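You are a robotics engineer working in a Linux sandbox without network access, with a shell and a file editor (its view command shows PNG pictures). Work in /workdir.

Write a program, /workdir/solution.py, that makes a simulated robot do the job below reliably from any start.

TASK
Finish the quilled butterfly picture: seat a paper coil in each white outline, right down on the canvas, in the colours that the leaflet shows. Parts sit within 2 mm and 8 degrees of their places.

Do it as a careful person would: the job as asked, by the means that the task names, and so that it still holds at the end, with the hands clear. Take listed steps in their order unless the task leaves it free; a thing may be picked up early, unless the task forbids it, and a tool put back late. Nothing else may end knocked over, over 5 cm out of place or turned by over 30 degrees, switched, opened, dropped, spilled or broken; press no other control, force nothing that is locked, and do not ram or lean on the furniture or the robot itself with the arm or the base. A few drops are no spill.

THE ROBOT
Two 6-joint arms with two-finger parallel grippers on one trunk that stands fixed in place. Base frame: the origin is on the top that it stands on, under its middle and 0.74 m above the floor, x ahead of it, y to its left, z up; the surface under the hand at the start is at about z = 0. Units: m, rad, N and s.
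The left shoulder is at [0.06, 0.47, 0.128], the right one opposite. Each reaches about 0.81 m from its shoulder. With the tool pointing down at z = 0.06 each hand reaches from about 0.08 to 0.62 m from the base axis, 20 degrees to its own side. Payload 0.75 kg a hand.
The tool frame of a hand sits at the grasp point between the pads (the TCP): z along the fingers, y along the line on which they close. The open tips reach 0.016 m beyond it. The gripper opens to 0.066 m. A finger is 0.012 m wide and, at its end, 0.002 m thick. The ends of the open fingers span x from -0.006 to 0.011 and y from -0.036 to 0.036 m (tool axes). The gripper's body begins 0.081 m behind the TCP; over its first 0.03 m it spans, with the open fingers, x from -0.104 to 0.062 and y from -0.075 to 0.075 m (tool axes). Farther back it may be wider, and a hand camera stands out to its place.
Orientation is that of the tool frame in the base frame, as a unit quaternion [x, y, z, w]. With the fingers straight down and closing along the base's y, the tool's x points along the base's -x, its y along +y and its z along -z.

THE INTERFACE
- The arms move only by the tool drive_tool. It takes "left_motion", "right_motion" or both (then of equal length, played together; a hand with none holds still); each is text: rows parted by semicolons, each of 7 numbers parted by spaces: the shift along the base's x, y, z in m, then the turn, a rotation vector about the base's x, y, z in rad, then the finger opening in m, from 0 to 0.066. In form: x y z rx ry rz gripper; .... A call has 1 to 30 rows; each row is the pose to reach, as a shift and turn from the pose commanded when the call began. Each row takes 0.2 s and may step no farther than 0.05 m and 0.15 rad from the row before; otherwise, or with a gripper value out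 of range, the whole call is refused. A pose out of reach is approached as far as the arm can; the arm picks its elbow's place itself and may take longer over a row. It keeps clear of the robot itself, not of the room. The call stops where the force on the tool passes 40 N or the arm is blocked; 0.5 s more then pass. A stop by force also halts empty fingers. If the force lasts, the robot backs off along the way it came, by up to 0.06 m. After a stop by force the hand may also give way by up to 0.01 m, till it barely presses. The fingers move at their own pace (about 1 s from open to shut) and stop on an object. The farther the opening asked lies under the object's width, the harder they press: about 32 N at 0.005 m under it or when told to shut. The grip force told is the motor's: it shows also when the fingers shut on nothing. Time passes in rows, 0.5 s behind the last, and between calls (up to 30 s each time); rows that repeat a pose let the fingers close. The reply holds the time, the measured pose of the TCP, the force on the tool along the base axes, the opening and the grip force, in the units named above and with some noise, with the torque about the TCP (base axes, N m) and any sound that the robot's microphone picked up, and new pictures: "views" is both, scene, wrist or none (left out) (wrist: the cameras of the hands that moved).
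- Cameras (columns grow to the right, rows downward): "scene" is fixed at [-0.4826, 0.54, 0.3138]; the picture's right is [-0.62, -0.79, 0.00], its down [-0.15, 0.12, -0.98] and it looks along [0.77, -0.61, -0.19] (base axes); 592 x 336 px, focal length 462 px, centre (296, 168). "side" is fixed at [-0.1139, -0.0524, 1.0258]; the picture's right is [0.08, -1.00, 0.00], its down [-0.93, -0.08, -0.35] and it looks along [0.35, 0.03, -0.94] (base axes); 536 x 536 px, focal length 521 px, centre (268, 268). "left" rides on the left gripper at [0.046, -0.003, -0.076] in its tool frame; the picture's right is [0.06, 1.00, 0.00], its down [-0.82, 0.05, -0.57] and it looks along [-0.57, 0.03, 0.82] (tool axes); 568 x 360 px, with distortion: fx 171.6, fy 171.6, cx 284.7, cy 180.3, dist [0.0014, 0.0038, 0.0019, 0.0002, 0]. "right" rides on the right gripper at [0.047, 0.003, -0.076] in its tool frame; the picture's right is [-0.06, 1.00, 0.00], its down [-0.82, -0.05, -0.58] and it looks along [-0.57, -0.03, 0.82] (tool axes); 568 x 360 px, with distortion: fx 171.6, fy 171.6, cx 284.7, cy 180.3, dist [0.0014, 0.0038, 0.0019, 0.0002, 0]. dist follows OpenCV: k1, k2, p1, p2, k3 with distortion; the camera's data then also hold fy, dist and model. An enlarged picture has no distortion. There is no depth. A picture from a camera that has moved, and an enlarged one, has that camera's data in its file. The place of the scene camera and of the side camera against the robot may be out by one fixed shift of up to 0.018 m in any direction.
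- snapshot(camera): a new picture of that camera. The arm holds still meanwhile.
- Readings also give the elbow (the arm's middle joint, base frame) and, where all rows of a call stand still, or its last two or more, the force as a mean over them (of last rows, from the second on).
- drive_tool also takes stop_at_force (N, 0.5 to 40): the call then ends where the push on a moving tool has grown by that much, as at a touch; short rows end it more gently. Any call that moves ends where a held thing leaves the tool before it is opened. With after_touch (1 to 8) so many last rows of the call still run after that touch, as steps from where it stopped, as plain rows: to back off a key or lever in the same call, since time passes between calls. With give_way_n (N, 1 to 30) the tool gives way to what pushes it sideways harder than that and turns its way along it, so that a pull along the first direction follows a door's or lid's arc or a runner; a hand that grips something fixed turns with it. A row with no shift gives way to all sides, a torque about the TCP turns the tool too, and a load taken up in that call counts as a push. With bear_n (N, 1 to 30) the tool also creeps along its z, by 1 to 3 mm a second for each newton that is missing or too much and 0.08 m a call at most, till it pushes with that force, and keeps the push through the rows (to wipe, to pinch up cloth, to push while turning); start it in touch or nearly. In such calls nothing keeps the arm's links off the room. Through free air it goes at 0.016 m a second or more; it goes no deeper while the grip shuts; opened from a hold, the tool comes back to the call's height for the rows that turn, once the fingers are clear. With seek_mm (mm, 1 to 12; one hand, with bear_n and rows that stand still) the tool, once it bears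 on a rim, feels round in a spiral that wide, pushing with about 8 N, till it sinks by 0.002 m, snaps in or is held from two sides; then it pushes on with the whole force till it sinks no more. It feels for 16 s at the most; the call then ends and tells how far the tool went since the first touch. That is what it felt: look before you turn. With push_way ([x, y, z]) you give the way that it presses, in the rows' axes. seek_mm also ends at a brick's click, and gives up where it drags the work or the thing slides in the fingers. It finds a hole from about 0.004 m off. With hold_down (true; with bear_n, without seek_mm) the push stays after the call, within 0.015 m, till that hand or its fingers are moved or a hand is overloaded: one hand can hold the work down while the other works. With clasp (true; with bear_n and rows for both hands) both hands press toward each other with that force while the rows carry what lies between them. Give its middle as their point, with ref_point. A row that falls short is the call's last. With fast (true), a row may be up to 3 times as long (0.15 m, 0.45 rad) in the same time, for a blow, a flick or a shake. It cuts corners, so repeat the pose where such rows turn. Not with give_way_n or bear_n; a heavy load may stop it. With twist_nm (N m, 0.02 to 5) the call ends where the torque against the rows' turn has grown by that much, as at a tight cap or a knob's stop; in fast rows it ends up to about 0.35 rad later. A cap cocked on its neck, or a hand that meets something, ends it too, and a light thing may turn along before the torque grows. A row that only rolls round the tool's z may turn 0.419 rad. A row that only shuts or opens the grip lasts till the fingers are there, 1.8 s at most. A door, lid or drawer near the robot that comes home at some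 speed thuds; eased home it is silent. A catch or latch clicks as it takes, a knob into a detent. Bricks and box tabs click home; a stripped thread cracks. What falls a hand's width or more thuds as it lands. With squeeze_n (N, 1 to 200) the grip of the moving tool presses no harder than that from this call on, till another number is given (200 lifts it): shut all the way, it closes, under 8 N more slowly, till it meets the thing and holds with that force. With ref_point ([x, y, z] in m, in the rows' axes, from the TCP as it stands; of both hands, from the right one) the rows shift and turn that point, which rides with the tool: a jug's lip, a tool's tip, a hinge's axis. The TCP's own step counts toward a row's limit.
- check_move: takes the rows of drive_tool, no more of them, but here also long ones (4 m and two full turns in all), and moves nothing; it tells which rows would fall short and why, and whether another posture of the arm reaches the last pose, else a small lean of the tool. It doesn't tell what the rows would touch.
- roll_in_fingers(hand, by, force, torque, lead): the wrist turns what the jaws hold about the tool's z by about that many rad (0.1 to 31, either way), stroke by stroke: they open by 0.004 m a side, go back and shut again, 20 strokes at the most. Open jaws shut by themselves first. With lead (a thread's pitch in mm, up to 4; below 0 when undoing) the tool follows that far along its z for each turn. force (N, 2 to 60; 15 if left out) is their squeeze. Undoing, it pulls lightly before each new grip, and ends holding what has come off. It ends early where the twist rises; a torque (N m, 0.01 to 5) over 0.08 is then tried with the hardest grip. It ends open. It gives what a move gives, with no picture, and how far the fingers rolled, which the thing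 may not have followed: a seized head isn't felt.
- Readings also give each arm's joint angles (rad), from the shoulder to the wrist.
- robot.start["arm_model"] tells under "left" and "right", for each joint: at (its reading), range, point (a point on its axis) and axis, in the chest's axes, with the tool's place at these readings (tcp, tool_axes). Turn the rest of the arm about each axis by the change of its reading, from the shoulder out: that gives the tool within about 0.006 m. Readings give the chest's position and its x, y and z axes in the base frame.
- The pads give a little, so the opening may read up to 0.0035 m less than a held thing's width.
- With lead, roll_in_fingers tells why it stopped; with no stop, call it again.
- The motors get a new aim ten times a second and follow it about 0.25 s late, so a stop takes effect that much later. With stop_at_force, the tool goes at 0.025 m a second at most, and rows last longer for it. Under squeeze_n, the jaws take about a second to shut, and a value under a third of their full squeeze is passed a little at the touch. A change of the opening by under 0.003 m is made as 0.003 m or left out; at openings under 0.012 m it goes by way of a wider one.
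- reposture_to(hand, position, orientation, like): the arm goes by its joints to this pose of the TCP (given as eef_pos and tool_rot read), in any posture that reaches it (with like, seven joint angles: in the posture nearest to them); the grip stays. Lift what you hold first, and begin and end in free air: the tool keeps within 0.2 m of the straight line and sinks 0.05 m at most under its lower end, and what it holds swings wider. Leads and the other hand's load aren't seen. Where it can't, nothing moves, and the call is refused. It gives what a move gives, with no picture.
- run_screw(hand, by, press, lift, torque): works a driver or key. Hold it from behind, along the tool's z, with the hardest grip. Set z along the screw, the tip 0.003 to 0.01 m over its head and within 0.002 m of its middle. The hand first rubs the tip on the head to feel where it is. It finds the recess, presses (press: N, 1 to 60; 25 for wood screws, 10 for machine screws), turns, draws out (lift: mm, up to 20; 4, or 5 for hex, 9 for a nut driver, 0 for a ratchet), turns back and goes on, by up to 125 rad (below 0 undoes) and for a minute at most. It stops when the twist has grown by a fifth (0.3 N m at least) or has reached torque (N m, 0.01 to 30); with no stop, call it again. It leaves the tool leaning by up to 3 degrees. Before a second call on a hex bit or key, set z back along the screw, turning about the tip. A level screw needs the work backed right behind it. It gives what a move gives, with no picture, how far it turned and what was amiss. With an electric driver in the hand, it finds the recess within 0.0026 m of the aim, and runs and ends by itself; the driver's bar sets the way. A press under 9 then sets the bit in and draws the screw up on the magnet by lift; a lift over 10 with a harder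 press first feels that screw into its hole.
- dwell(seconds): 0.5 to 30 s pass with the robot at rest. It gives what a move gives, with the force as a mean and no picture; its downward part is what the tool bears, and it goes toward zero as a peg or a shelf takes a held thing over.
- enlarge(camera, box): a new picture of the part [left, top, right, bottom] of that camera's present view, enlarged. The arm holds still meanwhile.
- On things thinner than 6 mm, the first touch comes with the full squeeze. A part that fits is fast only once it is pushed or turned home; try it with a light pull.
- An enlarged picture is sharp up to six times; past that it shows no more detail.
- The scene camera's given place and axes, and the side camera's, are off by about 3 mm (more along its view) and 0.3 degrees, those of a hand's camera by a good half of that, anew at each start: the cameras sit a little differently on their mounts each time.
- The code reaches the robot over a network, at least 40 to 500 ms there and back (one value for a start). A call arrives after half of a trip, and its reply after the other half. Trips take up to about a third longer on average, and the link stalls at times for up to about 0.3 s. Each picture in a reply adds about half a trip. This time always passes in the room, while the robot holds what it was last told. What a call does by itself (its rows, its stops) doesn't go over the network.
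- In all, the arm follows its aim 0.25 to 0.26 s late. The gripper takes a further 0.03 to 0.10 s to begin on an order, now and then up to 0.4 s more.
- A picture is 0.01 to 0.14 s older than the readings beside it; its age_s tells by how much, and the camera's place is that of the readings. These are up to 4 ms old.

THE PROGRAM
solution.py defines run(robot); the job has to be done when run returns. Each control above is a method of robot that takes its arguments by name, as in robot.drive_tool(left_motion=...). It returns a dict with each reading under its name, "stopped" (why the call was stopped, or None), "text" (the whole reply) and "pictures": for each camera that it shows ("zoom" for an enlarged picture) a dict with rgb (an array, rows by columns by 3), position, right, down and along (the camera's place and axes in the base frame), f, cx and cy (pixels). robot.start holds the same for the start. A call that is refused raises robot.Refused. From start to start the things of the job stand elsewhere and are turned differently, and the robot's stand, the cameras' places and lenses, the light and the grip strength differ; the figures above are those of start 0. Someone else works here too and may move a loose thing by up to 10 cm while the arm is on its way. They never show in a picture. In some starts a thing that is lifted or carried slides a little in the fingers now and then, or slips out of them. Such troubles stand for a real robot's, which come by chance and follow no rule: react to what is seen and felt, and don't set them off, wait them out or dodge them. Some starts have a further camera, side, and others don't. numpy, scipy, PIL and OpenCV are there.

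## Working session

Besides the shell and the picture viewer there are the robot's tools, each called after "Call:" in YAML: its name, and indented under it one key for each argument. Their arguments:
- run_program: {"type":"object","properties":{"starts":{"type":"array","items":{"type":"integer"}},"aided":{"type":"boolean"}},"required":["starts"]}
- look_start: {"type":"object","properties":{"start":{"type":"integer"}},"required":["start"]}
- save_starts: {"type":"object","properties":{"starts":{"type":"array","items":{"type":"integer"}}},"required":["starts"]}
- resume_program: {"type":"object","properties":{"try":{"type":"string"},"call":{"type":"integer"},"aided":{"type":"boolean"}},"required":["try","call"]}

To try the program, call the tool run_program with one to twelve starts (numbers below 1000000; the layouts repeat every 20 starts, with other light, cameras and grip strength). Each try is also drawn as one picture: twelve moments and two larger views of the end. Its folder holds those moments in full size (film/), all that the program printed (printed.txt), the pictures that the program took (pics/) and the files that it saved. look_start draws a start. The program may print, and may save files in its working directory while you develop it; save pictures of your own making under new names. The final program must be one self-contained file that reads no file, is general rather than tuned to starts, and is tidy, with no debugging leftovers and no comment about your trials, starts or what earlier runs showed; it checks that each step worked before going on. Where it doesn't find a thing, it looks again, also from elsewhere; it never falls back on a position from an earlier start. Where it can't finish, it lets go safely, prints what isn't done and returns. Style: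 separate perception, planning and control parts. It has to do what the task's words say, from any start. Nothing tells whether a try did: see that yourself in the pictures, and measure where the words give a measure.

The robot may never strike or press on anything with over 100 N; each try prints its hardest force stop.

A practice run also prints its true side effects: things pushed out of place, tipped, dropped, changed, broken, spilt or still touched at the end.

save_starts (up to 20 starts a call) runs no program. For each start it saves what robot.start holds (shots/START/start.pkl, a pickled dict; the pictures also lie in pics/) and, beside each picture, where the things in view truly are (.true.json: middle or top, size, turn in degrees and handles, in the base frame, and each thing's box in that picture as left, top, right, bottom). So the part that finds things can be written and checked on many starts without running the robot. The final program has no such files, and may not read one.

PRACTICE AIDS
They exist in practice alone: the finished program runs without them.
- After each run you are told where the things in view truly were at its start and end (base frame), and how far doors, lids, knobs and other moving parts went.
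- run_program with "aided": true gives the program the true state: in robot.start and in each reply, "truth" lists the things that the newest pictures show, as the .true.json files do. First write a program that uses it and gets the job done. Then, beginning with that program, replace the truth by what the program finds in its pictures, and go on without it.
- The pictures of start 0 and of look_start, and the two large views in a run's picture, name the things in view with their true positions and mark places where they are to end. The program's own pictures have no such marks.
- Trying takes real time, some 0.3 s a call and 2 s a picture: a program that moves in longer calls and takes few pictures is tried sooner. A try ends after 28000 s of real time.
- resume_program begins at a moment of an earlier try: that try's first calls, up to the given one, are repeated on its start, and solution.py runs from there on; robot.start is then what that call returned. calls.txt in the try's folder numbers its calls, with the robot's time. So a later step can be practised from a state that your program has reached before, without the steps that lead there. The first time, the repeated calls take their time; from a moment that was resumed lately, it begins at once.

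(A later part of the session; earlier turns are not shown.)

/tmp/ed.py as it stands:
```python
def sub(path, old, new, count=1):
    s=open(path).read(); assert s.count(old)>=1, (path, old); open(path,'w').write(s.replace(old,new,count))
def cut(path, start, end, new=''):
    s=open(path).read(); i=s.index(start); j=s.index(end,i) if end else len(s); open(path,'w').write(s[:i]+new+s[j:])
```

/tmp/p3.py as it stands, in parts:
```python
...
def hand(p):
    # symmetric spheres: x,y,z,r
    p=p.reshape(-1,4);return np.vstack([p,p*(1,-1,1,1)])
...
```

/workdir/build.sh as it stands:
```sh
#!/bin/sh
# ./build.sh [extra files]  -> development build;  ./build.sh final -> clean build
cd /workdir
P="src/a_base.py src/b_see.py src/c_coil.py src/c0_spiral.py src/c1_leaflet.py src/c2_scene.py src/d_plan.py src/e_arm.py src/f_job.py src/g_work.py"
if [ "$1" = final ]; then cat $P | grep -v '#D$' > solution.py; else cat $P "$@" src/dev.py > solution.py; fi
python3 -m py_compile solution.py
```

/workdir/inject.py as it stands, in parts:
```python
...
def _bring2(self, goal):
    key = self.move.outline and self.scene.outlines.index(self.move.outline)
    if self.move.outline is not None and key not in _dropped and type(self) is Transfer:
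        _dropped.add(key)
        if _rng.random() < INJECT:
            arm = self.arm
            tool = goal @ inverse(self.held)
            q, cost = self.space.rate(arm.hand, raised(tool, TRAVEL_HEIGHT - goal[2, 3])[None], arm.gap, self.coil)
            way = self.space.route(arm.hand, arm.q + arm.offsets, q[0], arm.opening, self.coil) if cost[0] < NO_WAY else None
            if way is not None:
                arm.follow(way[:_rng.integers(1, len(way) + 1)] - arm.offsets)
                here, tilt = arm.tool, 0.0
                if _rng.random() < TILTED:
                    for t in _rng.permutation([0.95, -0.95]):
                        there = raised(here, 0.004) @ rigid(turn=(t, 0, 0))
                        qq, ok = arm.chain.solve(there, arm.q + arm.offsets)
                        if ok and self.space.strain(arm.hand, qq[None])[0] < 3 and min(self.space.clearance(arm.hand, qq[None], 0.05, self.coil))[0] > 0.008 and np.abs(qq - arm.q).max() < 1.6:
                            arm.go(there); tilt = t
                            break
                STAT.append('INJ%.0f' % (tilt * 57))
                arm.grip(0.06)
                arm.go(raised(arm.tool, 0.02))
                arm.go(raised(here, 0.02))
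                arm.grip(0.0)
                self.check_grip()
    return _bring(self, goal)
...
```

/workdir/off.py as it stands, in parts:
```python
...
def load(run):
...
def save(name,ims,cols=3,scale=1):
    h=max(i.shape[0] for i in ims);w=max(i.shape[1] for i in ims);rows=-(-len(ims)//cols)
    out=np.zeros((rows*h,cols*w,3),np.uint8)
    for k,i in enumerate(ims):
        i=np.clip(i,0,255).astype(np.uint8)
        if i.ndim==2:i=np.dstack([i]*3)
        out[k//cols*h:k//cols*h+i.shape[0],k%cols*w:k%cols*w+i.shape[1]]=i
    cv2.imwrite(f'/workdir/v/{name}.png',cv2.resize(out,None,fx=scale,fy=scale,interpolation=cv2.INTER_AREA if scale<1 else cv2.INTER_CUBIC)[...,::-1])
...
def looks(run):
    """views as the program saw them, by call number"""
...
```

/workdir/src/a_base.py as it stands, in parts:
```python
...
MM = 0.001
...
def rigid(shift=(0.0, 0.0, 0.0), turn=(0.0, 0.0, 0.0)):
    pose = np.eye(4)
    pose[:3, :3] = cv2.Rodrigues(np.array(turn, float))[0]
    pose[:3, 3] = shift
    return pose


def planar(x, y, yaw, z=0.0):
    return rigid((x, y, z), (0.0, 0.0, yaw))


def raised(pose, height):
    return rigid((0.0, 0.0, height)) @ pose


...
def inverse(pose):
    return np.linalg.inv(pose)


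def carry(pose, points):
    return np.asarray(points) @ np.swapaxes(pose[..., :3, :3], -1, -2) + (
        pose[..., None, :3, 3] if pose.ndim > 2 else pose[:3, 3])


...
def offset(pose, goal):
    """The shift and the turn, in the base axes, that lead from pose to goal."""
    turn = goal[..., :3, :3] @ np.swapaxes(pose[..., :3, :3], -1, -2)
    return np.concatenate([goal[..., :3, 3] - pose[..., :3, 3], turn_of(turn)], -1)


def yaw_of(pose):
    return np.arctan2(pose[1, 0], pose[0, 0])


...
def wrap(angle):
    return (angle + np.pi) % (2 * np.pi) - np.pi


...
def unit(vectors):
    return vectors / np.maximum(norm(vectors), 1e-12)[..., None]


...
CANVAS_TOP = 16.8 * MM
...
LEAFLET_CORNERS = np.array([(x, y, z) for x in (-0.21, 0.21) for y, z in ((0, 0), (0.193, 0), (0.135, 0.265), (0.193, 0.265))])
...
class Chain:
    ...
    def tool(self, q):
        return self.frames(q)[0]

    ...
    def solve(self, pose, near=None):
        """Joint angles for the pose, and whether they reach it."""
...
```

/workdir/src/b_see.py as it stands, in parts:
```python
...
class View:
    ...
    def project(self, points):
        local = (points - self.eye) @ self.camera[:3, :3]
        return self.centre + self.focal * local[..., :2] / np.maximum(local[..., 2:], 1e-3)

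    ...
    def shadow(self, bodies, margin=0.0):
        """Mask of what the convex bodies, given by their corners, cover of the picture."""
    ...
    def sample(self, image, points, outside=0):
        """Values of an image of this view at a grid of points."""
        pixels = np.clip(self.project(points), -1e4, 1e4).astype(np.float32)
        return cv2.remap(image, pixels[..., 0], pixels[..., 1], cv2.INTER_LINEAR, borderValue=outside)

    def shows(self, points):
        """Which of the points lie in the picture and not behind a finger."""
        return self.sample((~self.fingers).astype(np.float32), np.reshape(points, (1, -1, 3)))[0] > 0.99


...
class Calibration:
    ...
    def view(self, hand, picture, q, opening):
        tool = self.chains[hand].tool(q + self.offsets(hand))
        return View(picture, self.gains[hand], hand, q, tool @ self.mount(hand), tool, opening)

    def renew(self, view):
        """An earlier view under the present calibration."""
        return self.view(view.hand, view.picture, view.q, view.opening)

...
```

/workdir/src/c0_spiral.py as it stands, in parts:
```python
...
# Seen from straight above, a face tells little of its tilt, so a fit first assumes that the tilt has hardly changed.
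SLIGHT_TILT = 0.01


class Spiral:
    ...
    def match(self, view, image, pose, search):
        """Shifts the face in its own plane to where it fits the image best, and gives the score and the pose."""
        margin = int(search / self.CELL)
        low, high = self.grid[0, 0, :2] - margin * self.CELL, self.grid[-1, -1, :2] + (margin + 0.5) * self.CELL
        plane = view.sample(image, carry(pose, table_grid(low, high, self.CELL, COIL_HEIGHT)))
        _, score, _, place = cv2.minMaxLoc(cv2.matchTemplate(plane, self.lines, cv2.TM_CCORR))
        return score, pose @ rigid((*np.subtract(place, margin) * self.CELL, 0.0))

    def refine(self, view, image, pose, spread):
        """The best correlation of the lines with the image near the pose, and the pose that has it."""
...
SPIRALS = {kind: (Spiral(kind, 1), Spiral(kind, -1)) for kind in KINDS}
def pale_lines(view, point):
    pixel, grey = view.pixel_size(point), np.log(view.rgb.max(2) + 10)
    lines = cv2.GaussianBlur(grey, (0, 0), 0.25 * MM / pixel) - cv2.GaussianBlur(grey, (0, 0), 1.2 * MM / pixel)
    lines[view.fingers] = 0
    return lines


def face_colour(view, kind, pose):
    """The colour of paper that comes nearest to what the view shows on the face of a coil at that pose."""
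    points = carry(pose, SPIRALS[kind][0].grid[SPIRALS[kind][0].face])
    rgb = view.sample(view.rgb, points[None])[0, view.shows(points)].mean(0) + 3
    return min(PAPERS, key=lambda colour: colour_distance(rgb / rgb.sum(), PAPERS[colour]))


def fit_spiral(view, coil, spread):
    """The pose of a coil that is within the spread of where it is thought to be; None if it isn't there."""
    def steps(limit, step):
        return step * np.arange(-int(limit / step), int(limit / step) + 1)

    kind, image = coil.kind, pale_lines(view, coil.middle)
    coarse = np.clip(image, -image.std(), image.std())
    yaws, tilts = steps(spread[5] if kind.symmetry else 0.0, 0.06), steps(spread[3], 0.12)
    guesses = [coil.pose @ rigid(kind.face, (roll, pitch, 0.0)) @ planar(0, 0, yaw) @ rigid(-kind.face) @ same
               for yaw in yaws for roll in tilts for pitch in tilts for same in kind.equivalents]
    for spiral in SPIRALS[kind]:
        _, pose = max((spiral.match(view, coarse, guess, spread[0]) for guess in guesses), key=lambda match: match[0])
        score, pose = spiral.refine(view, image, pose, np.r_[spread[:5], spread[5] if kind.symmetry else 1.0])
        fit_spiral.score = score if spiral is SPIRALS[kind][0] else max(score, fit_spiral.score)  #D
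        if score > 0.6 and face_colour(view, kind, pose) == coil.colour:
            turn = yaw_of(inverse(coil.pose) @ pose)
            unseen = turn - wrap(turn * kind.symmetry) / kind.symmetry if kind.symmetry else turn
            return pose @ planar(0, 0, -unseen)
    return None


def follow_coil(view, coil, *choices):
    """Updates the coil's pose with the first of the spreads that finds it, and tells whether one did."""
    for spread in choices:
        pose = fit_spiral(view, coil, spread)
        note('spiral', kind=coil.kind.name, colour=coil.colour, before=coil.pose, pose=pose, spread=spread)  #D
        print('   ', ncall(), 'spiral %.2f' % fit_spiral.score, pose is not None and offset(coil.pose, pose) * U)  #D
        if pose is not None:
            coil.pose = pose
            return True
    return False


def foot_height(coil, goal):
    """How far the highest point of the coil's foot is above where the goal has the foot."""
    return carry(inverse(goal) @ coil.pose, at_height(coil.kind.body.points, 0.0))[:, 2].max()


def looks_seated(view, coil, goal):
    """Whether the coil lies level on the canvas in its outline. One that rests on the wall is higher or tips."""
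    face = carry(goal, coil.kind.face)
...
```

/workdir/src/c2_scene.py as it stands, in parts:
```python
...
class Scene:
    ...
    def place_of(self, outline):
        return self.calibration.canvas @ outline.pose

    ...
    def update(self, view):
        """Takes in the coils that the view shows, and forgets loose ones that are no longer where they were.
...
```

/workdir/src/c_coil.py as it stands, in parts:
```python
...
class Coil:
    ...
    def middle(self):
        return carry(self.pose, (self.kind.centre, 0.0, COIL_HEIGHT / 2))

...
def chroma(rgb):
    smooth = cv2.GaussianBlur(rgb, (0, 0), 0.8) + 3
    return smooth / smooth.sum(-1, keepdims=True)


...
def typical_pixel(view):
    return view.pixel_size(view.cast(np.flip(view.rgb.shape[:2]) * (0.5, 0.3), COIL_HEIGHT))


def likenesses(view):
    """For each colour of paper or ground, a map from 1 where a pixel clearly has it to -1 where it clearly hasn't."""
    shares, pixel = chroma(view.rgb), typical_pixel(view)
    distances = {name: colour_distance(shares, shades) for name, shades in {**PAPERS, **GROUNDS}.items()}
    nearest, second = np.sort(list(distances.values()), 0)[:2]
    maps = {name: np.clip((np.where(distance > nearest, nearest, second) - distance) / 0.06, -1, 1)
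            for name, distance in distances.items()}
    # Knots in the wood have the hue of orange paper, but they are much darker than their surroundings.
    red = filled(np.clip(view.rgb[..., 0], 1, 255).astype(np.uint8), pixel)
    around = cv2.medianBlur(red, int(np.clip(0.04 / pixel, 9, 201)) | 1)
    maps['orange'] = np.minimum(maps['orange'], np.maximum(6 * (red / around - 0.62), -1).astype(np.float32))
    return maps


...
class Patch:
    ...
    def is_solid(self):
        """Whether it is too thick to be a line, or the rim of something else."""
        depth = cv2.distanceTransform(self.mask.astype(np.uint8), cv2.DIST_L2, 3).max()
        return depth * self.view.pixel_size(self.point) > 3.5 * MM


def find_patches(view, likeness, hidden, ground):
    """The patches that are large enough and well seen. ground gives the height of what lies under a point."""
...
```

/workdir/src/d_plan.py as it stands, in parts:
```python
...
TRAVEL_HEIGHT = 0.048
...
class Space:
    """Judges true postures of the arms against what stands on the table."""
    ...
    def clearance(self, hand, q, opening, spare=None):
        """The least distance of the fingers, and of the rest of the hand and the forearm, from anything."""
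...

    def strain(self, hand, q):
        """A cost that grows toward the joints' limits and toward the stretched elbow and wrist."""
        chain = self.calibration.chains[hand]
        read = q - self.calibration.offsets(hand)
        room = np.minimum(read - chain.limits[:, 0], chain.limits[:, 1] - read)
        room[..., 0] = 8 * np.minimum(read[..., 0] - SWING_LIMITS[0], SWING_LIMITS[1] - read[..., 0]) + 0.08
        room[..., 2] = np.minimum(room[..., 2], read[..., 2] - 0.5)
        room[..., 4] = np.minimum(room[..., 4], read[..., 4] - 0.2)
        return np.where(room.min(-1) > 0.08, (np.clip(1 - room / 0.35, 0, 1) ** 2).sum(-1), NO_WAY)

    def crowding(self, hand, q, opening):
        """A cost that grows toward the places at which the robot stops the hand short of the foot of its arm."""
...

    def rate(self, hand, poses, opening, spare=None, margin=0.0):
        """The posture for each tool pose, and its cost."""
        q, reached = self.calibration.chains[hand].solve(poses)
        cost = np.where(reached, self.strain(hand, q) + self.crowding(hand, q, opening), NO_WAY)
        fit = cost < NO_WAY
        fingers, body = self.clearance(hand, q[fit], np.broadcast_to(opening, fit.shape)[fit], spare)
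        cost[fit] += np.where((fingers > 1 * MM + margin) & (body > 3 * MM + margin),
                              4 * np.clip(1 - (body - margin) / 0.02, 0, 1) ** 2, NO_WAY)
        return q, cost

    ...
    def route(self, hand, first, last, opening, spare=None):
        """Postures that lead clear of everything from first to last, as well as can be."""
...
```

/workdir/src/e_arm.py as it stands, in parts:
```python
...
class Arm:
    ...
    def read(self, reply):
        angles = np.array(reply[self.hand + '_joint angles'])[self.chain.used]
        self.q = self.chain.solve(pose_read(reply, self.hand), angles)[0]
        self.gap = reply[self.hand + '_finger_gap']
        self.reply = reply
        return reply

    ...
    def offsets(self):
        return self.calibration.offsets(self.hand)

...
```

```bash
cd /workdir && awk '/^===== 188/,/^===== 486/' runs/031_start33/trace.txt | grep -v "canvas\|stage\|down\|lower\|exact" | cut -c1-170 | head -120
```

```text
===== 188 left leaf green cost 0.00 10 [333.14   4.89  17.02   0.     0.     4.58] [  1.    0.   24.5   0.  180.    0. ]
    191 spiral 0.07 False
    191 spiral 0.16 False
    191 spiral 0.13 False
    triangulated [331.78   4.74  23.93] miss 1.9 yaw 3 widths 17.0 53.7
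    197 spiral 0.09 False
    197 spiral 0.14 False
    197 spiral 0.15 False
===== 197 left leaf green cost 2.20 None [331.78   4.74  16.43   0.     0.     3.  ] [  1.    0.   21.5   0.  180.    0. ]
    grip 0.014 18.4
    203 spiral 0.07 False
    203 spiral 0.15 False
    213 spiral 0.91 [ 1.03  2.52 -0.41 -0.24  0.02  6.71]
===== 213 right wing orange cost 0.00 8 [397.78 -44.27  17.02   0.     0.    96.26] [  1.    0.   24.5   0.  180.    0. ]
    216 spiral 0.08 False
    216 spiral 0.14 False
    216 spiral 0.18 False
===== 331 right wing orange cost 0.00 8 [ 262.87 -253.85    0.22    0.      0.     77.92] [  1.    0.   24.5   0.  180.    0. ]
    333 spiral 0.92 [-0.16 -0.13 -0.47 -0.26  0.04 -1.64]
    335 spiral 0.91 [-0.28  0.08  0.31 -0.12  0.1   0.05]
    grip 0.0196 19.4
    339 spiral 0.88 [-0.65  0.5   0.14 -0.23  0.51 -0.15]
  -- 340 [0. 0.]
    342 spiral 0.90 [-0.09 -0.04  0.09 -0.1   0.22 -0.09]
    344 spiral 0.90 [-0.02 -0.1   0.2   0.    0.    0.14]
    hover [ -0.14   0.32 -15.04   0.17   0.2    0.12] tips 8.4
    347 spiral 0.90 [-0.07 -0.17  0.25 -0.19  0.11  0.07]
    347 contact [ 0.76 -0.7  -0.17 -0.05  0.23  0.08] foot -0.1
    350 spiral 0.93 [ 0.45  0.52 -0.01 -0.3   0.16  0.02]
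    seated? aside 0.8 tilt 0.3 foot 0.1
===== 350 left petal purple cost 0.11 6 [ 168.31   -8.89    0.22   -0.     -0.   -179.22] [ -0.14   0.    25.37   0.   171.41   0.  ]
    354 spiral 0.93 [ 0.29 -0.63 -0.03 -0.23  0.17  0.73]
    356 spiral 0.92 [ 0.15  0.14  0.37 -0.16  0.16 -0.02]
    grip 0.0242 18.7
    360 spiral 0.90 [-1.64  0.97 -1.5   0.16  1.13  0.86]
  -- 361 [0. 0.]
# DROP 368 [324.79  58.96  71.08  -0.21   0.85  52.21]
===== 466 left petal purple cost 0.00 6 [326.24  59.31  17.02   0.     0.    55.  ] [  1.    0.   24.5   0.  180.    0. ]
    469 spiral 0.87 [-1.95  0.99  4.03 -5.96  4.71 -3.28]
    471 spiral 0.86 [-0.19 -0.13  2.21 -6.    5.12  0.12]
    grip 0.0242 18.6
    475 spiral 0.59 False
    475 spiral 0.88 [ 0.33  0.43  0.62 -6.33  4.81  0.44]
  -- 476 [0. 0.]
    478 spiral 0.89 [-0.01  0.03  0.07  0.12  0.03 -0.01]
    480 spiral 0.90 [ 0.1   0.26 -0.12  0.01  0.07  0.17]
    hover [ -1.15   1.43 -14.9    0.25   0.25   0.27] tips 6.2
    483 spiral 0.90 [ 0.18  0.37 -0.27  0.24 -0.12  0.16]
    483 contact [-0.16  0.24  0.24 -0.13 -0.35 -0.14] foot 0.4
    486 spiral 0.92 [-0.36  0.   -0.1   0.12 -0.08  0.05]
    seated? aside 0.4 tilt 0.1 foot -0.0
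===== 486 left petal pink cost 0.12 5 [108.35 213.55   0.22   0.     0.   -30.97] [   2.12    0.     25.07   -0.   -171.41   -0.  ]
```

View /workdir/runs/031_start33/film.png

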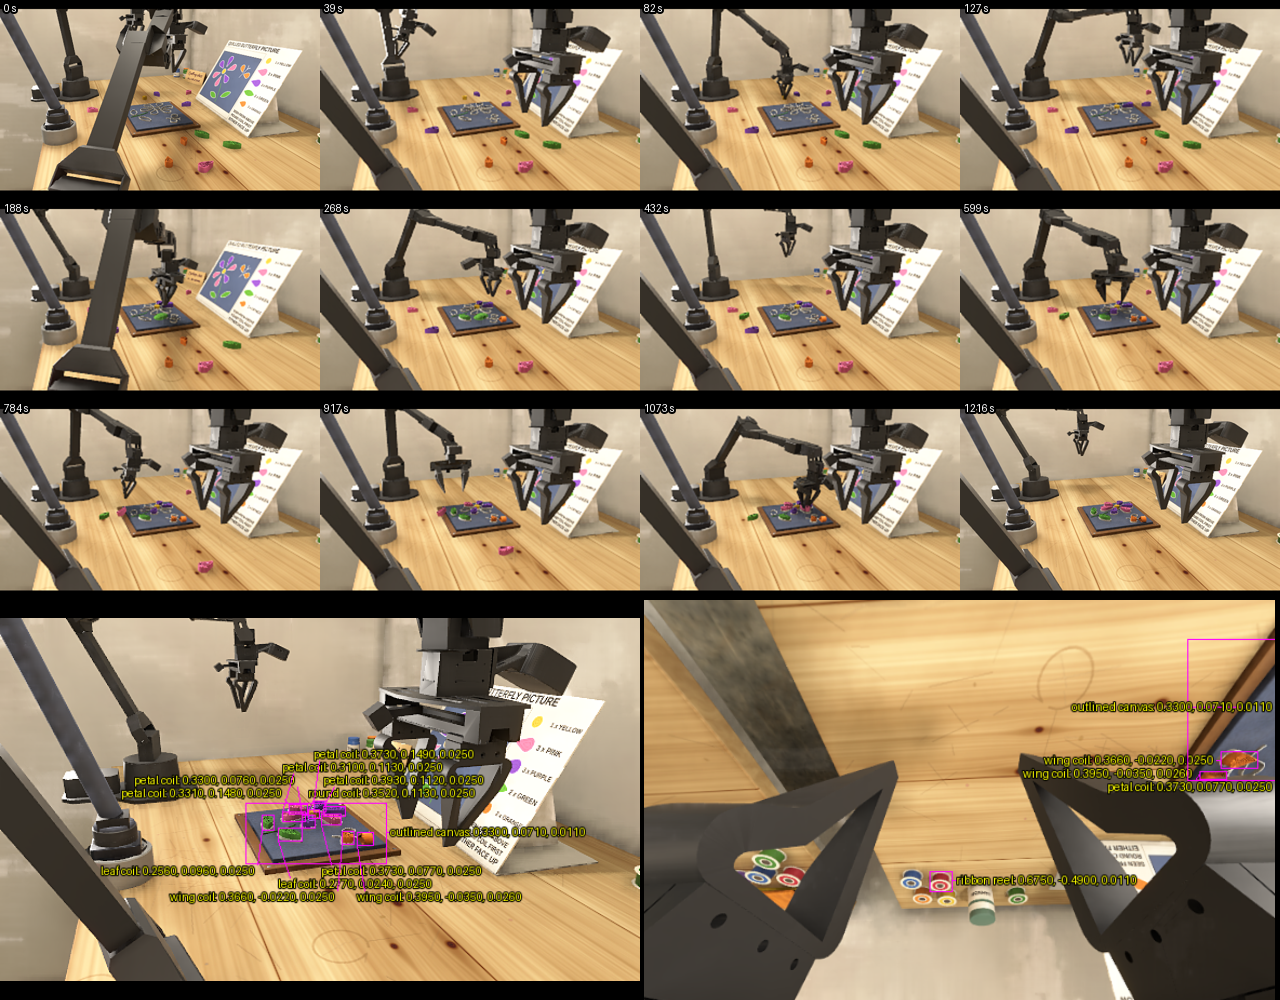

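```bash
cd /workdir && cat > /tmp/j1.py <<'E'
exec(open('/workdir/off.py').read())
def note(*a,**k): pass
def ncall(): return 0
STAT=[]
L,cal,V=looks('031_start33')
pickle.dump((V,[e for e in L if 'kw' not in e and e['tag']!='start']),open('/tmp/s33.pkl','wb'))
print([(n,v.hand[0],v.width) for n,v in V.items() if 213<n<260 or 366<n<400])
E
python3 /tmp/j1.py; awk '/^===== 526/,0' runs/031_start33/trace.txt | grep -v "stage\|lower\|exact" | cut -c1-150 | awk 'NR>14' | head -100
```

```text
[(216, 'r', 0.16), (218, 'r', 0.5), (220, 'r', 0.2), (222, 'r', 0.2), (224, 'r', 0.5), (226, 'r', 0.2), (228, 'r', 0.2), (230, 'r', 0.5), (233, 'l', 0.5), (235, 'l', 0.5), (237, 'l', 0.5), (240, 'l', 0.2), (242, 'l', 0.2), (244, 'l', 0.5), (246, 'l', 0.2), (248, 'l', 0.2), (250, 'l', 0.5), (252, 'l', 0.5), (254, 'l', 0.5), (256, 'l', 0.5), (258, 'l', 0.5), (371, 'l', 0.5), (373, 'l', 0.5), (375, 'l', 0.5), (377, 'l', 0.5), (379, 'l', 0.5), (381, 'l', 0.5), (383, 'l', 0.5), (385, 'l', 0.2), (387, 'l', 0.2), (389, 'l', 0.5), (391, 'l', 0.5), (393, 'l', 0.5), (395, 'l', 0.5), (397, 'l', 0.5), (399, 'l', 0.5)]
    canvas (56, 1.0) [-0.34 -0.   -0.16  0.03  0.03  0.06]
    545 spiral 0.92 [-0.25 -0.54 -0.31 -0.25 -0.26  0.04]
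    seated? aside 0.5 tilt 0.4 foot -0.1
===== 545 right petal pink cost 2.24 1 [ 334.49 -298.13    0.22    0.      0.     12.13] [ -4.77   0.    24.94 174.4   -0.    44.53]
    549 spiral 0.93 [-0.06 -0.85 -0.26  0.33 -0.51 -0.04]
    551 spiral 0.92 [ 0.13 -0.04 -0.13  0.3  -0.7   0.03]
    down [-0.17  0.6   0.55 -0.07  0.15  0.06]
    grip 0.0239 18.2
    555 spiral 0.88 [ 0.63 -0.7  -0.92  0.32 -1.71  0.22]
  -- 556 [0. 0.]
    558 spiral 0.85 [ 0.24 -0.29  1.12 -0.69 -0.68 -0.05]
    564 spiral 0.93 [ 1.67  0.52 -0.34  0.19 -0.65  0.27]
===== 567 left petal pink cost 4.80 None [208.81 113.29   0.22   0.     0.    32.09] [   1.78   -1.14   22.07  -48.28 -164.79   -3.63]
    570 spiral 0.46 False
    570 spiral 0.47 False
    570 spiral 0.51 False
===== 570 left leaf green cost 0.05 10 [152.15 127.95  -0.41   0.     0.    36.71] [  1.    0.   24.5   0.  180.    0. ]
    572 spiral 0.63 [-0.55  1.24  0.51  1.04 -0.19  3.25]
    574 spiral 0.63 [-0.07  0.04  0.54  1.11 -0.13 -0.01]
    down [-0.34  0.68  0.32  0.15  0.17 -0.18]
    grip 0.0198 19.4
    578 spiral 0.63 [ 0.28 -0.79 -0.08 -1.88 -0.28  1.32]
  -- 579 [0. 0.]
    582 spiral 0.87 [ 0.02 -0.1  -0.01 -0.18 -0.13 -4.48]
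    canvas (61, 1.0) [ 0.31  0.12 -0.04  0.02  0.06  0.12]
    584 spiral 0.60 [-0.39  0.85  0.79  0.97  1.35  4.83]
    canvas (50, 1.0) [-0.04 -0.09  0.4   0.01 -0.07 -0.04]
    hover [  0.25   0.09 -13.77  -1.07  -0.39   0.12] tips 8.8
    587 spiral 0.60 [ 1.22  0.33  0.4  -0.69 -1.67  3.53]
    587 contact [-0.24  1.81 -0.25  2.05  0.51 -1.38] foot 0.2
    canvas (76, 1.0) [ 0.02 -0.27 -0.25  0.1   0.    0.03]
    590 spiral 0.63 [ 0.3   3.53  0.84  2.02  2.12 -1.14]
    seated? aside 2.8 tilt 2.9 foot 1.6
    canvas (129, 1.0) [ 0.3   0.06 -0.38 -0.02 -0.1   0.01]
    592 spiral 0.65 [ 0.01  4.53  2.13  2.44  3.4  -0.68]
    seated? aside 2.7 tilt 4.2 foot 3.1
    592 spiral 0.65 [-1.08  4.34  1.56  1.87  3.77  0.55]
    triangulated [215.88 116.79  17.08] miss 3.3 yaw 18 widths 27.3 48.4
    598 spiral 0.29 False
    598 spiral 0.29 False
    598 spiral 0.84 [  7.06  -0.51   0.57  -3.01 -20.61  16.71]
===== 598 left petal pink cost 0.00 5 [213.55 113.23  12.54   0.     0.    36.72] [  1.    0.   24.5   0.  180.    0. ]
    601 spiral 0.76 [ -2.43   0.57  -3.78   2.66 -11.98  -0.58]
    603 spiral 0.57 False
    603 spiral 0.57 False
    603 spiral 0.92 [  2.01  -0.66  -0.64   0.99 -20.53  -2.12]
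    down [ 1.06  0.6   0.7  -0.07  0.14 -0.21]
    grip 0.0246 19.5
    607 spiral 0.64 [-1.62  0.01 -3.41  1.73 -6.23  1.88]
  -- 608 [0. 0.]
    610 spiral 0.75 [ 2.65 -0.92  0.01 -3.58 -9.59  1.75]
    canvas (35, 1.0) [ 0.01 -0.13 -0.06 -0.02  0.01  0.02]
    612 spiral 0.87 [ 0.91 -0.08 -1.33 -3.53 -2.12 -1.5 ]
    canvas (30, 1.0) [-0.05 -0.07  0.38  0.   -0.    0.01]
    hover [ -0.64   0.45 -14.31   3.87   1.75   0.49] tips 4.7
  -- 613 [0. 0.]
    615 spiral 0.89 [ 0.41  0.2  -1.3  -2.08 -0.53 -0.85]
    canvas (38, 0.97) [-0.05 -0.1  -0.18 -0.02 -0.   -0.03]
    617 spiral 0.89 [ 0.23 -0.05 -0.22 -1.17 -0.24 -0.53]
    canvas (29, 1.0) [ 0.06  0.25  0.09 -0.02  0.02 -0.06]
    hover [ -0.51   0.5  -14.04   1.28  -0.05   0.05] tips 5.0
    620 spiral 0.90 [ 0.12 -0.17  0.29 -0.21 -1.15 -1.13]
    620 contact [ 1.08 -0.88 -0.45 -1.75 -1.12 -0.56] foot 0.2
    canvas (36, 1.0) [ 0.29 -0.64 -0.33 -0.02 -0.01  0.02]
    623 spiral 0.93 [ 0.63  0.16 -0.26  0.3  -0.03 -0.74]
    seated? aside 0.6 tilt 0.3 foot -0.2
===== 623 right petal pink cost 1.90 1 [ 321.67 -209.48   -0.23    0.      0.      0.27] [ -3.01   0.    25.9    0.   151.35   0.  ]
    626 spiral 0.88 [ 0.28 -0.56  0.54  0.04 -0.15  0.1 ]
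    628 spiral 0.88 [ 0.03  0.2  -0.19 -0.06 -0.21 -0.01]
    down [ 0.07 -0.47  0.22 -0.15 -0.17 -0.13]
    grip 0.0242 18.3
    632 spiral 0.89 [ 1.13 -0.1  -0.64 -0.17 -0.65  0.24]
  -- 633 [0. 0.]
    635 spiral 0.89 [ 0.01 -0.01  0.06  0.08 -0.07 -0.09]
    641 spiral 0.90 [-1.08  0.17 -0.09  0.02 -0.24  0.17]
===== 643 left leaf green cost 0.00 10 [ 257.95   97.55   18.69   -0.     -0.   -101.3 ] [  1.    0.   24.5   0.  180.    0. ]
    646 spiral 0.63 [-0.15 -1.44 -0.69  2.11  2.15 -0.32]
    648 spiral 0.62 [-0.02  0.09  0.44  2.18  2.18 -0.  ]
    down [ 0.09  0.28 -0.18  0.28 -0.03 -0.08]
    grip 0.0196 17.5
    652 spiral 0.62 [-1.21  0.44  0.19  2.01  2.91 -0.39]
  -- 653 [0. 0.]
    655 spiral 0.67 [-0.98 -0.35 -0.51 -0.13  3.57  0.22]
    canvas (49, 1.0) [-0.55  0.68  0.06  0.04  0.02  0.08]
    657 spiral 0.70 [-1.42  3.1   0.52  0.04  3.53  1.08]
    canvas (23, 1.0) [ 0.14 -0.42  0.36 -0.    0.02 -0.04]
    hover [  0.74  -2.58 -14.88   0.1   -3.68  -0.93] tips 6.3
  -- 658 [0. 0.]
    660 spiral 0.68 [-0.6   0.56  0.59  1.01  2.13  0.29]
    canvas (48, 1.0) [-0.12  0.15 -0.42 -0.01 -0.03 -0.04]
    662 spiral 0.67 [-0.49  0.5   0.51  0.78  1.57  0.26]
    canvas (51, 1.0) [ 0.01  0.06  0.42 -0.04 -0.03  0.08]
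    hover [  0.02   0.53 -17.45  -0.48  -1.53  -0.22] tips 4.4
    665 spiral 0.65 [-0.51  0.91  1.87  0.11  0.9   0.75]
    665 contact [ 1.19 -0.25  6.15 -2.05 -0.39  0.95] foot 6.5
  -- 666 [-0.6  0. ]
    668 spiral 0.69 [-0.32 -0.34 -0.33 -0.56  1.4  -0.03]
    canvas (57, 1.0) [ 0.29 -0.46 -0.4  -0.03  0.02 -0.01]
    671 spiral 0.67 [ 0.65  0.12 -0.73 -0.37 -1.29 -0.24]
    677 spiral 0.91 [ 0.72  4.12  0.01 -0.41  0.79  0.6 ]
```

```bash
cd /workdir && cat > /tmp/j2.py <<'E'
exec(open('/workdir/off.py').read())
def note(*a,**k): pass
def ncall(): return 0
STAT=[]
V,E=pickle.load(open('/tmp/s33.pkl','rb'))
lf=planar(.66,.015,np.radians(-94))@rigid((0,-.0965,0))
ims=[]
for n,col in ((218,'orange'),(220,'orange'),(222,'orange'),(371,'purple'),(385,'purple'),(387,'purple')):
    v=V[n];im=v.rgb.copy();m=likenesses(v)[col]
    sh=v.shadow([carry(lf,LEAFLET_CORNERS)],2*MM)
    im2=np.dstack([(m+1)*127,sh*120,v.fingers*120])
    ps=list(find_patches(v,m,v.fingers|sh,lambda p:CANVAS_TOP))
    print(n,v.point,[(p.point,p.is_solid()) for p in ps],typical_pixel(v))
    ims+=[im,im2]
save('a',ims,4,.6)
E
python3 /tmp/j2.py
```

```text
218 [ 0.397 -0.039  0.   ] [(array([ 0.384, -0.173,  0.024]), np.False_), (array([ 0.398, -0.04 ,  0.024]), np.True_)] 0.0007838384611336041
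220 [ 0.398 -0.04   0.025] [] 0.00035106171279375046
222 [ 0.398 -0.04   0.025] [(array([ 0.397, -0.04 ,  0.024]), np.True_)] 0.00032181483356663116
371 [0.331 0.067 0.   ] [(array([0.328, 0.065, 0.024]), np.True_), (array([0.378, 0.15 , 0.024]), np.True_), (array([0.4  , 0.11 , 0.024]), np.True_)] 0.0007902231014378878
385 [0.42  0.193 0.02 ] [(array([0.375, 0.149, 0.024]), np.True_), (array([0.398, 0.108, 0.024]), np.True_)] 0.0003409523038455157
387 [0.42  0.193 0.02 ] [(array([0.377, 0.148, 0.024]), np.True_), (array([0.403, 0.108, 0.024]), np.True_)] 0.0003082585968908985
```

View /workdir/v/a.png

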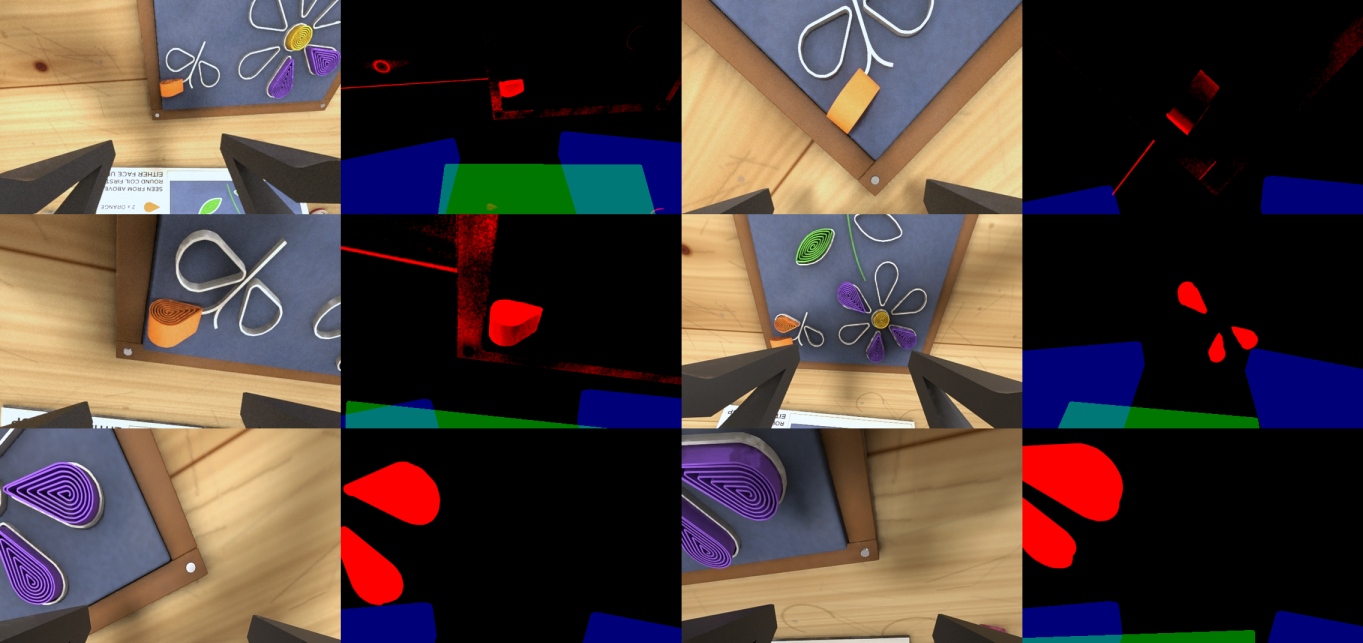

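```bash
cd /workdir && cat > /tmp/j3.py <<'E'
exec(open('/workdir/off.py').read())
V,E=pickle.load(open('/tmp/s33.pkl','rb'))
P=np.array([.398,-.040,.034])
for n in (216,218,220,222,224,226,228,230):
    v=V[n];u=v.project(P).round().astype(int)
    if not v.shows(P[None])[0]: continue
    raw=v.picture['rgb'][u[1]-3:u[1]+4,u[0]-3:u[0]+4].reshape(-1,3).mean(0);sh=chroma(v.rgb)[u[1]-3:u[1]+4,u[0]-3:u[0]+4].reshape(-1,3).mean(0)
    W=np.array([[.36,-.075,0],[.40,-.08,0],[.44,-.05,0]]);w=v.sample(chroma(v.rgb),W[None])[0][v.shows(W)]
    print(n,raw,sh,'angle %.0f'%(57.3*np.arccos(unit(v.eye-P)[2])),'wood',w.round(3).tolist(),v.sample(v.rgb,W[None])[0][v.shows(W)].round(0).tolist())
E
python3 /tmp/j3.py; grep -n "triangulated" runs/031_start32/trace.txt;  awk '/^===== 313/,/^===== 338/' runs/031_start32/trace.txt
```

```text
216 [253.633 134.327  43.673] [0.561 0.318 0.121] angle 22 wood [[0.4440000057220459, 0.33899998664855957, 0.21799999475479126], [0.4399999976158142, 0.33899998664855957, 0.22100000083446503], [0.47600001096725464, 0.328000009059906, 0.19699999690055847]] [[131.0, 99.0, 63.0], [142.0, 108.0, 70.0], [107.0, 73.0, 42.0]]
218 [253.388 141.224  47.184] [0.547 0.327 0.126] angle 17 wood [[0.4359999895095825, 0.33899998664855957, 0.2240000069141388], [0.42800000309944153, 0.3400000035762787, 0.23199999332427979], [0.4650000035762787, 0.3230000138282776, 0.21199999749660492]] [[152.0, 117.0, 77.0], [149.0, 119.0, 80.0], [85.0, 57.0, 36.0]]
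220 [254.102 201.796 102.694] [0.429 0.362 0.208] angle 2 wood [[0.4269999861717224, 0.3409999907016754, 0.23100000619888306], [0.414000004529953, 0.3440000116825104, 0.24199999868869781], [0.45899999141693115, 0.32499998807907104, 0.2160000056028366]] [[183.0, 145.0, 98.0], [221.0, 182.0, 127.0], [147.0, 103.0, 67.0]]
222 [253.918 170.449  79.592] [0.477 0.342 0.181] angle 43 wood [[0.4429999887943268, 0.33899998664855957, 0.21899999678134918], [0.29499998688697815, 0.3140000104904175, 0.39100000262260437]] [[125.0, 94.0, 58.0], [67.0, 71.0, 88.0]]
224 [253.898 156.837  55.837] [0.518 0.342 0.14 ] angle 29 wood [[0.46000000834465027, 0.3409999907016754, 0.19900000095367432], [0.4350000023841858, 0.3400000035762787, 0.2240000069141388], [0.3310000002384186, 0.3160000145435333, 0.3529999852180481]] [[87.0, 64.0, 36.0], [146.0, 113.0, 74.0], [90.0, 88.0, 102.0]]
226 [254.102 189.714  95.429] [0.445 0.354 0.201] angle 2 wood [[0.4259999990463257, 0.3400000035762787, 0.23499999940395355], [0.4169999957084656, 0.3440000116825104, 0.23899999260902405], [0.4569999873638153, 0.3269999921321869, 0.2150000035762787]] [[175.0, 140.0, 97.0], [204.0, 167.0, 114.0], [133.0, 94.0, 59.0]]
228 [253.776 186.327  87.041] [0.455 0.356 0.189] angle 43 wood [[0.4359999895095825, 0.3400000035762787, 0.2240000069141388], [0.29600000381469727, 0.3179999887943268, 0.38600000739097595]] [[141.0, 109.0, 71.0], [75.0, 81.0, 97.0]]
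148:    triangulated [367.06 236.36  11.46] miss 0.4 yaw 117 widths 17.0 43.8
219:    triangulated [ 244.87 -152.73    8.5 ] miss 2.7 yaw 69 widths 17.5 32.1
===== 313 right wing orange cost 0.00 8 [ 246.32 -147.92    0.31   -0.     -0.   -117.07] [  -1.     0.    24.5 -180.     0.     0. ]
    316 spiral 0.08 False
    316 spiral 0.11 False
    316 spiral 0.15 False
    triangulated [ 244.87 -152.73    8.5 ] miss 2.7 yaw 69 widths 17.5 32.1
    322 spiral 0.10 False
    322 spiral 0.14 False
    322 spiral 0.23 False
===== 322 right wing orange cost 2.02 None [ 242.9  -157.88    1.      0.      0.     69.  ] [  6.51   0.    21.5    0.   180.     0.  ]
    stage [ -0.3   -0.79 -16.7    0.01   0.18   0.08]
    down [-0.1   0.27 -0.15 -0.04  0.18  0.24]
    grip 0.0142 17.4
    328 spiral 0.09 False
    328 spiral 0.08 False
    lower [-0.48  0.2   7.57 -0.05 -0.15 -0.24] [0.8, 2.7, 3.8]
    lower [ 0.42  0.35  2.18 -0.18 -0.17 -0.39] [0.6, 1.2, 4.0]
    338 spiral 0.16 False
    338 spiral 0.65 [  10.57    2.01   -0.18   -1.4     5.73 -151.28]
===== 338 right leaf green cost 0.67 10 [ 306.43 -114.95   12.31    0.      0.    151.28] [ -0.14   0.    25.37   0.   171.41   0.  ]
```

```bash
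cd /workdir && cat > /tmp/j4.py <<'E'
exec(open('/workdir/off.py').read())
L,cal,V=looks('031_start33')
lk=[e for e in L if e['tag']=='look'];cal.values=lk[-1]['values']
sc=Scene(cal);sc.leaflet=planar(.66,.015,np.radians(-94))@rigid((0,-.0965,0));sp=Space(sc,cal)
for n,yaw,lean in ((555,None,None),(632,None,None)):
    v=V[n];sp_ev=[e for e in L if e['tag']=='spiral' and e['pose'] is not None]
    k=0;pose=None
    for e in L:
        if 'kw' in e:k+=1
        if e['tag']=='spiral' and k==n: pose=e['pose']
    held=inverse(v.tool)@pose;goal=sc.place_of(sc.outlines[1]);tool=goal@inverse(held)
    T=raised(tool,TRAVEL_HEIGHT-goal[2,3]);q,ok=cal.chains['right'].solve(T[None])
    print(n,ok,q,sp.strain('right',q),sp.crowding('right',q,.024),sp.clearance('right',q,.024),sp.rate('right',T[None],.024)[1])
    q0=cal.chains['right'].solve(raised(v.tool,.048),v.q+cal.offsets('right'))[0]
    print(q0,sp.route('right',q0,q[0],0.0) is not None)
E
python3 /tmp/j4.py; sed -n '556,560p;633,637p' runs/031_start33/calls.txt; grep -n CUT runs/031_start33/trace.txt
```

```text
555 [ True] [[0.887 0.979 0.57  0.443 1.422 1.915]] [1000.] [0.] (array([0.041]), array([0.086])) [1000.]
[ 0.703 -0.213  2.45  -0.493  0.506 -2.263] True
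632 [ True] [[ 0.884  0.984  0.561  0.457  1.431 -1.229]] [1000.] [0.] (array([0.041]), array([0.096])) [1000.]
[ 1.006  0.014  2.185 -0.62   0.756  1.416] True
556 864.5 s drive_tool
557 866.4 s drive_tool
558 866.5 s enlarge
559 867.7 s drive_tool
560 868.9 s drive_tool
633 971.4 s drive_tool
634 972.7 s drive_tool
635 972.8 s enlarge
636 974.0 s drive_tool
637 975.1 s drive_tool
```

```bash
cd /workdir && cat > /tmp/e3.py <<'E'
exec(open('/tmp/ed.py').read())
A,B,C,C0,C2,D,E_,F,G=['src/%s.py'%n for n in 'a_base b_see c_coil c0_spiral c2_scene d_plan e_arm f_job g_work'.split()]
sub(C,'''    return maps
''','''    # Overexposed orange paper has nearly the hue of wood too, but wood that is so bright has more blue.
    warmth = shares[..., 1] / shares[..., 2]
    glaring = (view.picture['rgb'][..., 0] > 248) & (view.picture['rgb'][..., 1] < 235)
    maps['orange'][glaring & (warmth > 1.62) & (warmth < 2.3)] = 1.0
    return maps
''')
cut(C0,"def fit_spiral(","def foot_height",'''def fit_spiral(view, coil, spread):
    """The pose within the spread at which the view shows the coil best, either face up, after a score of up to 1."""
    def steps(limit, step):
        return step * np.arange(-int(limit / step), int(limit / step) + 1)

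    kind, image = coil.kind, pale_lines(view, coil.middle)
    coarse = np.clip(image, -image.std(), image.std())
    yaws, tilts = steps(spread[5] if kind.symmetry else 0.0, 0.06), steps(spread[3], 0.12)
    guesses = [coil.pose @ rigid(kind.face, (roll, pitch, 0.0)) @ planar(0, 0, yaw) @ rigid(-kind.face) @ same
               for yaw in yaws for roll in tilts for pitch in tilts for same in kind.equivalents]
    best = (0.0, coil.pose)
    for spiral in SPIRALS[kind]:
        _, pose = max((spiral.match(view, coarse, guess, spread[0]) for guess in guesses), key=lambda match: match[0])
        score, pose = spiral.refine(view, image, pose, np.r_[spread[:5], spread[5] if kind.symmetry else 1.0])
        if score > best[0] and face_colour(view, kind, pose) == coil.colour:
            turn = yaw_of(inverse(coil.pose) @ pose)
            unseen = turn - wrap(turn * kind.symmetry) / kind.symmetry if kind.symmetry else turn
            best = (score, pose @ planar(0, 0, -unseen))
        if best[0] > SURE_SCORE:
            break
    return best


def follow_coil(view, coil, *choices):
    """Updates the coil's pose and tells whether it was found. A later choice of spread has to fit clearly better."""
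    needed, found = LEAST_SCORE, None
    for spread in choices:
        score, pose = fit_spiral(view, coil, spread)
        note('spiral', kind=coil.kind.name, colour=coil.colour, before=coil.pose, pose=pose, spread=spread, score=score)  #D
        print('   ', ncall(), 'spiral %.2f' % score, score > needed and offset(coil.pose, pose) * U)  #D
        if score > needed:
            needed, found = score + 0.04, pose
        if score > SURE_SCORE:
            break
    if found is not None:
        coil.pose = found
    return found is not None


''')
sub(C0,"SLIGHT_TILT = 0.01\n","SLIGHT_TILT = 0.01\nLEAST_SCORE, SURE_SCORE = 0.6, 0.84\n")
sub(D,"    def strain(self, hand, q):","    def strain(self, hand, q, slack=0.0):")
sub(D,"room.min(-1) > 0.08, (np.clip","room.min(-1) > 0.08 - slack, (np.clip")
sub(D,"spare=None, margin=0.0):","spare=None, margin=0.0, slack=0.0):")
sub(D,'''"""The posture for each tool pose, and its cost."""''','''"""The posture for each tool pose, and its cost. margin asks for more room, slack for less from the limits."""''')
sub(D,"self.strain(hand, q) + self.crowding","self.strain(hand, q, slack) + self.crowding")
sub(G,'''        tool = goal @ inverse(self.held)
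        q, cost = self.space.rate(self.arm.hand, raised(tool, TRAVEL_HEIGHT - goal[2, 3])[None], self.arm.gap, self.coil)
''','''        tool = raised(goal, TRAVEL_HEIGHT - goal[2, 3]) @ inverse(self.held)
        q, cost = self.space.rate(self.arm.hand, tool[None], self.arm.gap, self.coil, slack=0.06)
''')
E
python3 /tmp/e3.py && ./build.sh inject.py && cat > /tmp/j5.py <<'E'
exec(open('/workdir/off.py').read())
import glob,re
# how many pixels outside coils does the glare rule add, and what scores do true spiral fits have
tot=[]
for r in sorted(glob.glob('/workdir/runs/026_*'))+['/workdir/runs/031_start32']:
    L,cal,V=looks(r.split('/')[-1]);out=[]
    for n,v in V.items():
        if v.width in(0.66,):
            sh=chroma(v.rgb);w=sh[...,1]/sh[...,2];raw=v.picture['rgb'];g=(raw[...,0]>248)&(raw[...,1]<235)&(w>1.62)&(w<2.3)
            out.append(int(g.sum()))
    print(r[-7:],out)
s=[float(m) for r in glob.glob('/workdir/runs/03[01]_*/trace.txt') for m in re.findall(r'spiral (\d\.\d\d) \[',open(r).read())]
print(np.histogram(s,np.arange(.6,1,.03)))
E
python3 /tmp/j5.py; python3 /tmp/j2.py
```

```text
start21 [0, 0, 0, 0, 1, 0, 2, 3]
start22 [0, 0, 0, 0, 4, 7, 0, 0]
start23 [169, 141, 21, 3, 0, 91, 2, 0]
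start24 [266, 66, 28, 0, 279, 79, 0, 0]
start25 [0, 0, 0, 0, 2, 11, 5, 0]
start26 [0, 5, 1, 2, 112, 0, 0, 0]
start27 [0, 7, 22, 0, 139, 101, 71, 26]
start29 [13, 2, 0, 0, 26, 49, 26, 0]
start30 [0, 0, 0, 0, 0, 0, 0, 0]
start31 [0, 0, 0, 0, 57, 33, 0, 0]
start32 [0, 0, 0, 0, 0, 0, 0, 0]
(array([ 21,  24,   9,   4,   2,   8,  12,  19,  65, 195, 195,  33,   0]), array([0.6 , 0.63, 0.66, 0.69, 0.72, 0.75, 0.78, 0.81, 0.84, 0.87, 0.9 , 0.93, 0.96, 0.99]))
218 [ 0.397 -0.039  0.   ] [(array([ 0.384, -0.173,  0.024]), np.False_), (array([ 0.398, -0.04 ,  0.024]), np.True_)] 0.0007838384611336041
220 [ 0.398 -0.04   0.025] [(array([ 0.396, -0.037,  0.024]), np.True_)] 0.00035106171279375046
222 [ 0.398 -0.04   0.025] [(array([ 0.398, -0.039,  0.024]), np.True_)] 0.00032181483356663116
371 [0.331 0.067 0.   ] [(array([0.328, 0.065, 0.024]), np.True_), (array([0.378, 0.15 , 0.024]), np.True_), (array([0.4  , 0.11 , 0.024]), np.True_)] 0.0007902231014378878
385 [0.42  0.193 0.02 ] [(array([0.375, 0.149, 0.024]), np.True_), (array([0.398, 0.108, 0.024]), np.True_)] 0.0003409523038455157
387 [0.42  0.193 0.02 ] [(array([0.377, 0.148, 0.024]), np.True_), (array([0.403, 0.108, 0.024]), np.True_)] 0.0003082585968908985
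```

```bash
cd /workdir && cat > /tmp/j6.py <<'E'
exec(open('/workdir/off.py').read())
def note(*a,**k): pass
for r in ('026_start23','026_start24','026_start27'):
    L,cal,V=looks(r);sc=Scene(cal)
    for o,c in zip(sc.outlines,['yellow']+['pink','purple']*3+['orange']*2+['green']*2): o.colour=c
    for n,v in V.items():
        if v.width==.66: sc.update(cal.renew(v))
    print(r,len(sc.coils),sorted((c.colour[:2],*(c.middle[:2]*1e3).round().astype(int).tolist()) for c in sc.coils))
E
python3 /tmp/j6.py
```

```text
026_start23 11 [('gr', 401, -389), ('gr', 469, -231), ('or', 97, -219), ('or', 364, -175), ('pi', 98, 188), ('pi', 197, -269), ('pi', 400, 252), ('pu', 248, -194), ('pu', 296, 336), ('pu', 481, 114), ('ye', 183, 195)]
026_start24 11 [('gr', 343, -217), ('gr', 435, -319), ('or', 199, -230), ('or', 222, -157), ('pi', 78, 294), ('pi', 406, 293), ('pi', 430, -210), ('pu', 266, -220), ('pu', 369, 226), ('pu', 464, 142), ('ye', 189, 183)]
026_start27 12 [('gr', 222, -325), ('gr', 287, -226), ('or', 20, -330), ('or', 208, -256), ('or', 493, -184), ('pi', 253, -435), ('pi', 317, 162), ('pi', 438, 216), ('pu', 12, -203), ('pu', 339, 303), ('pu', 342, 239), ('ye', 202, 169)]
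```

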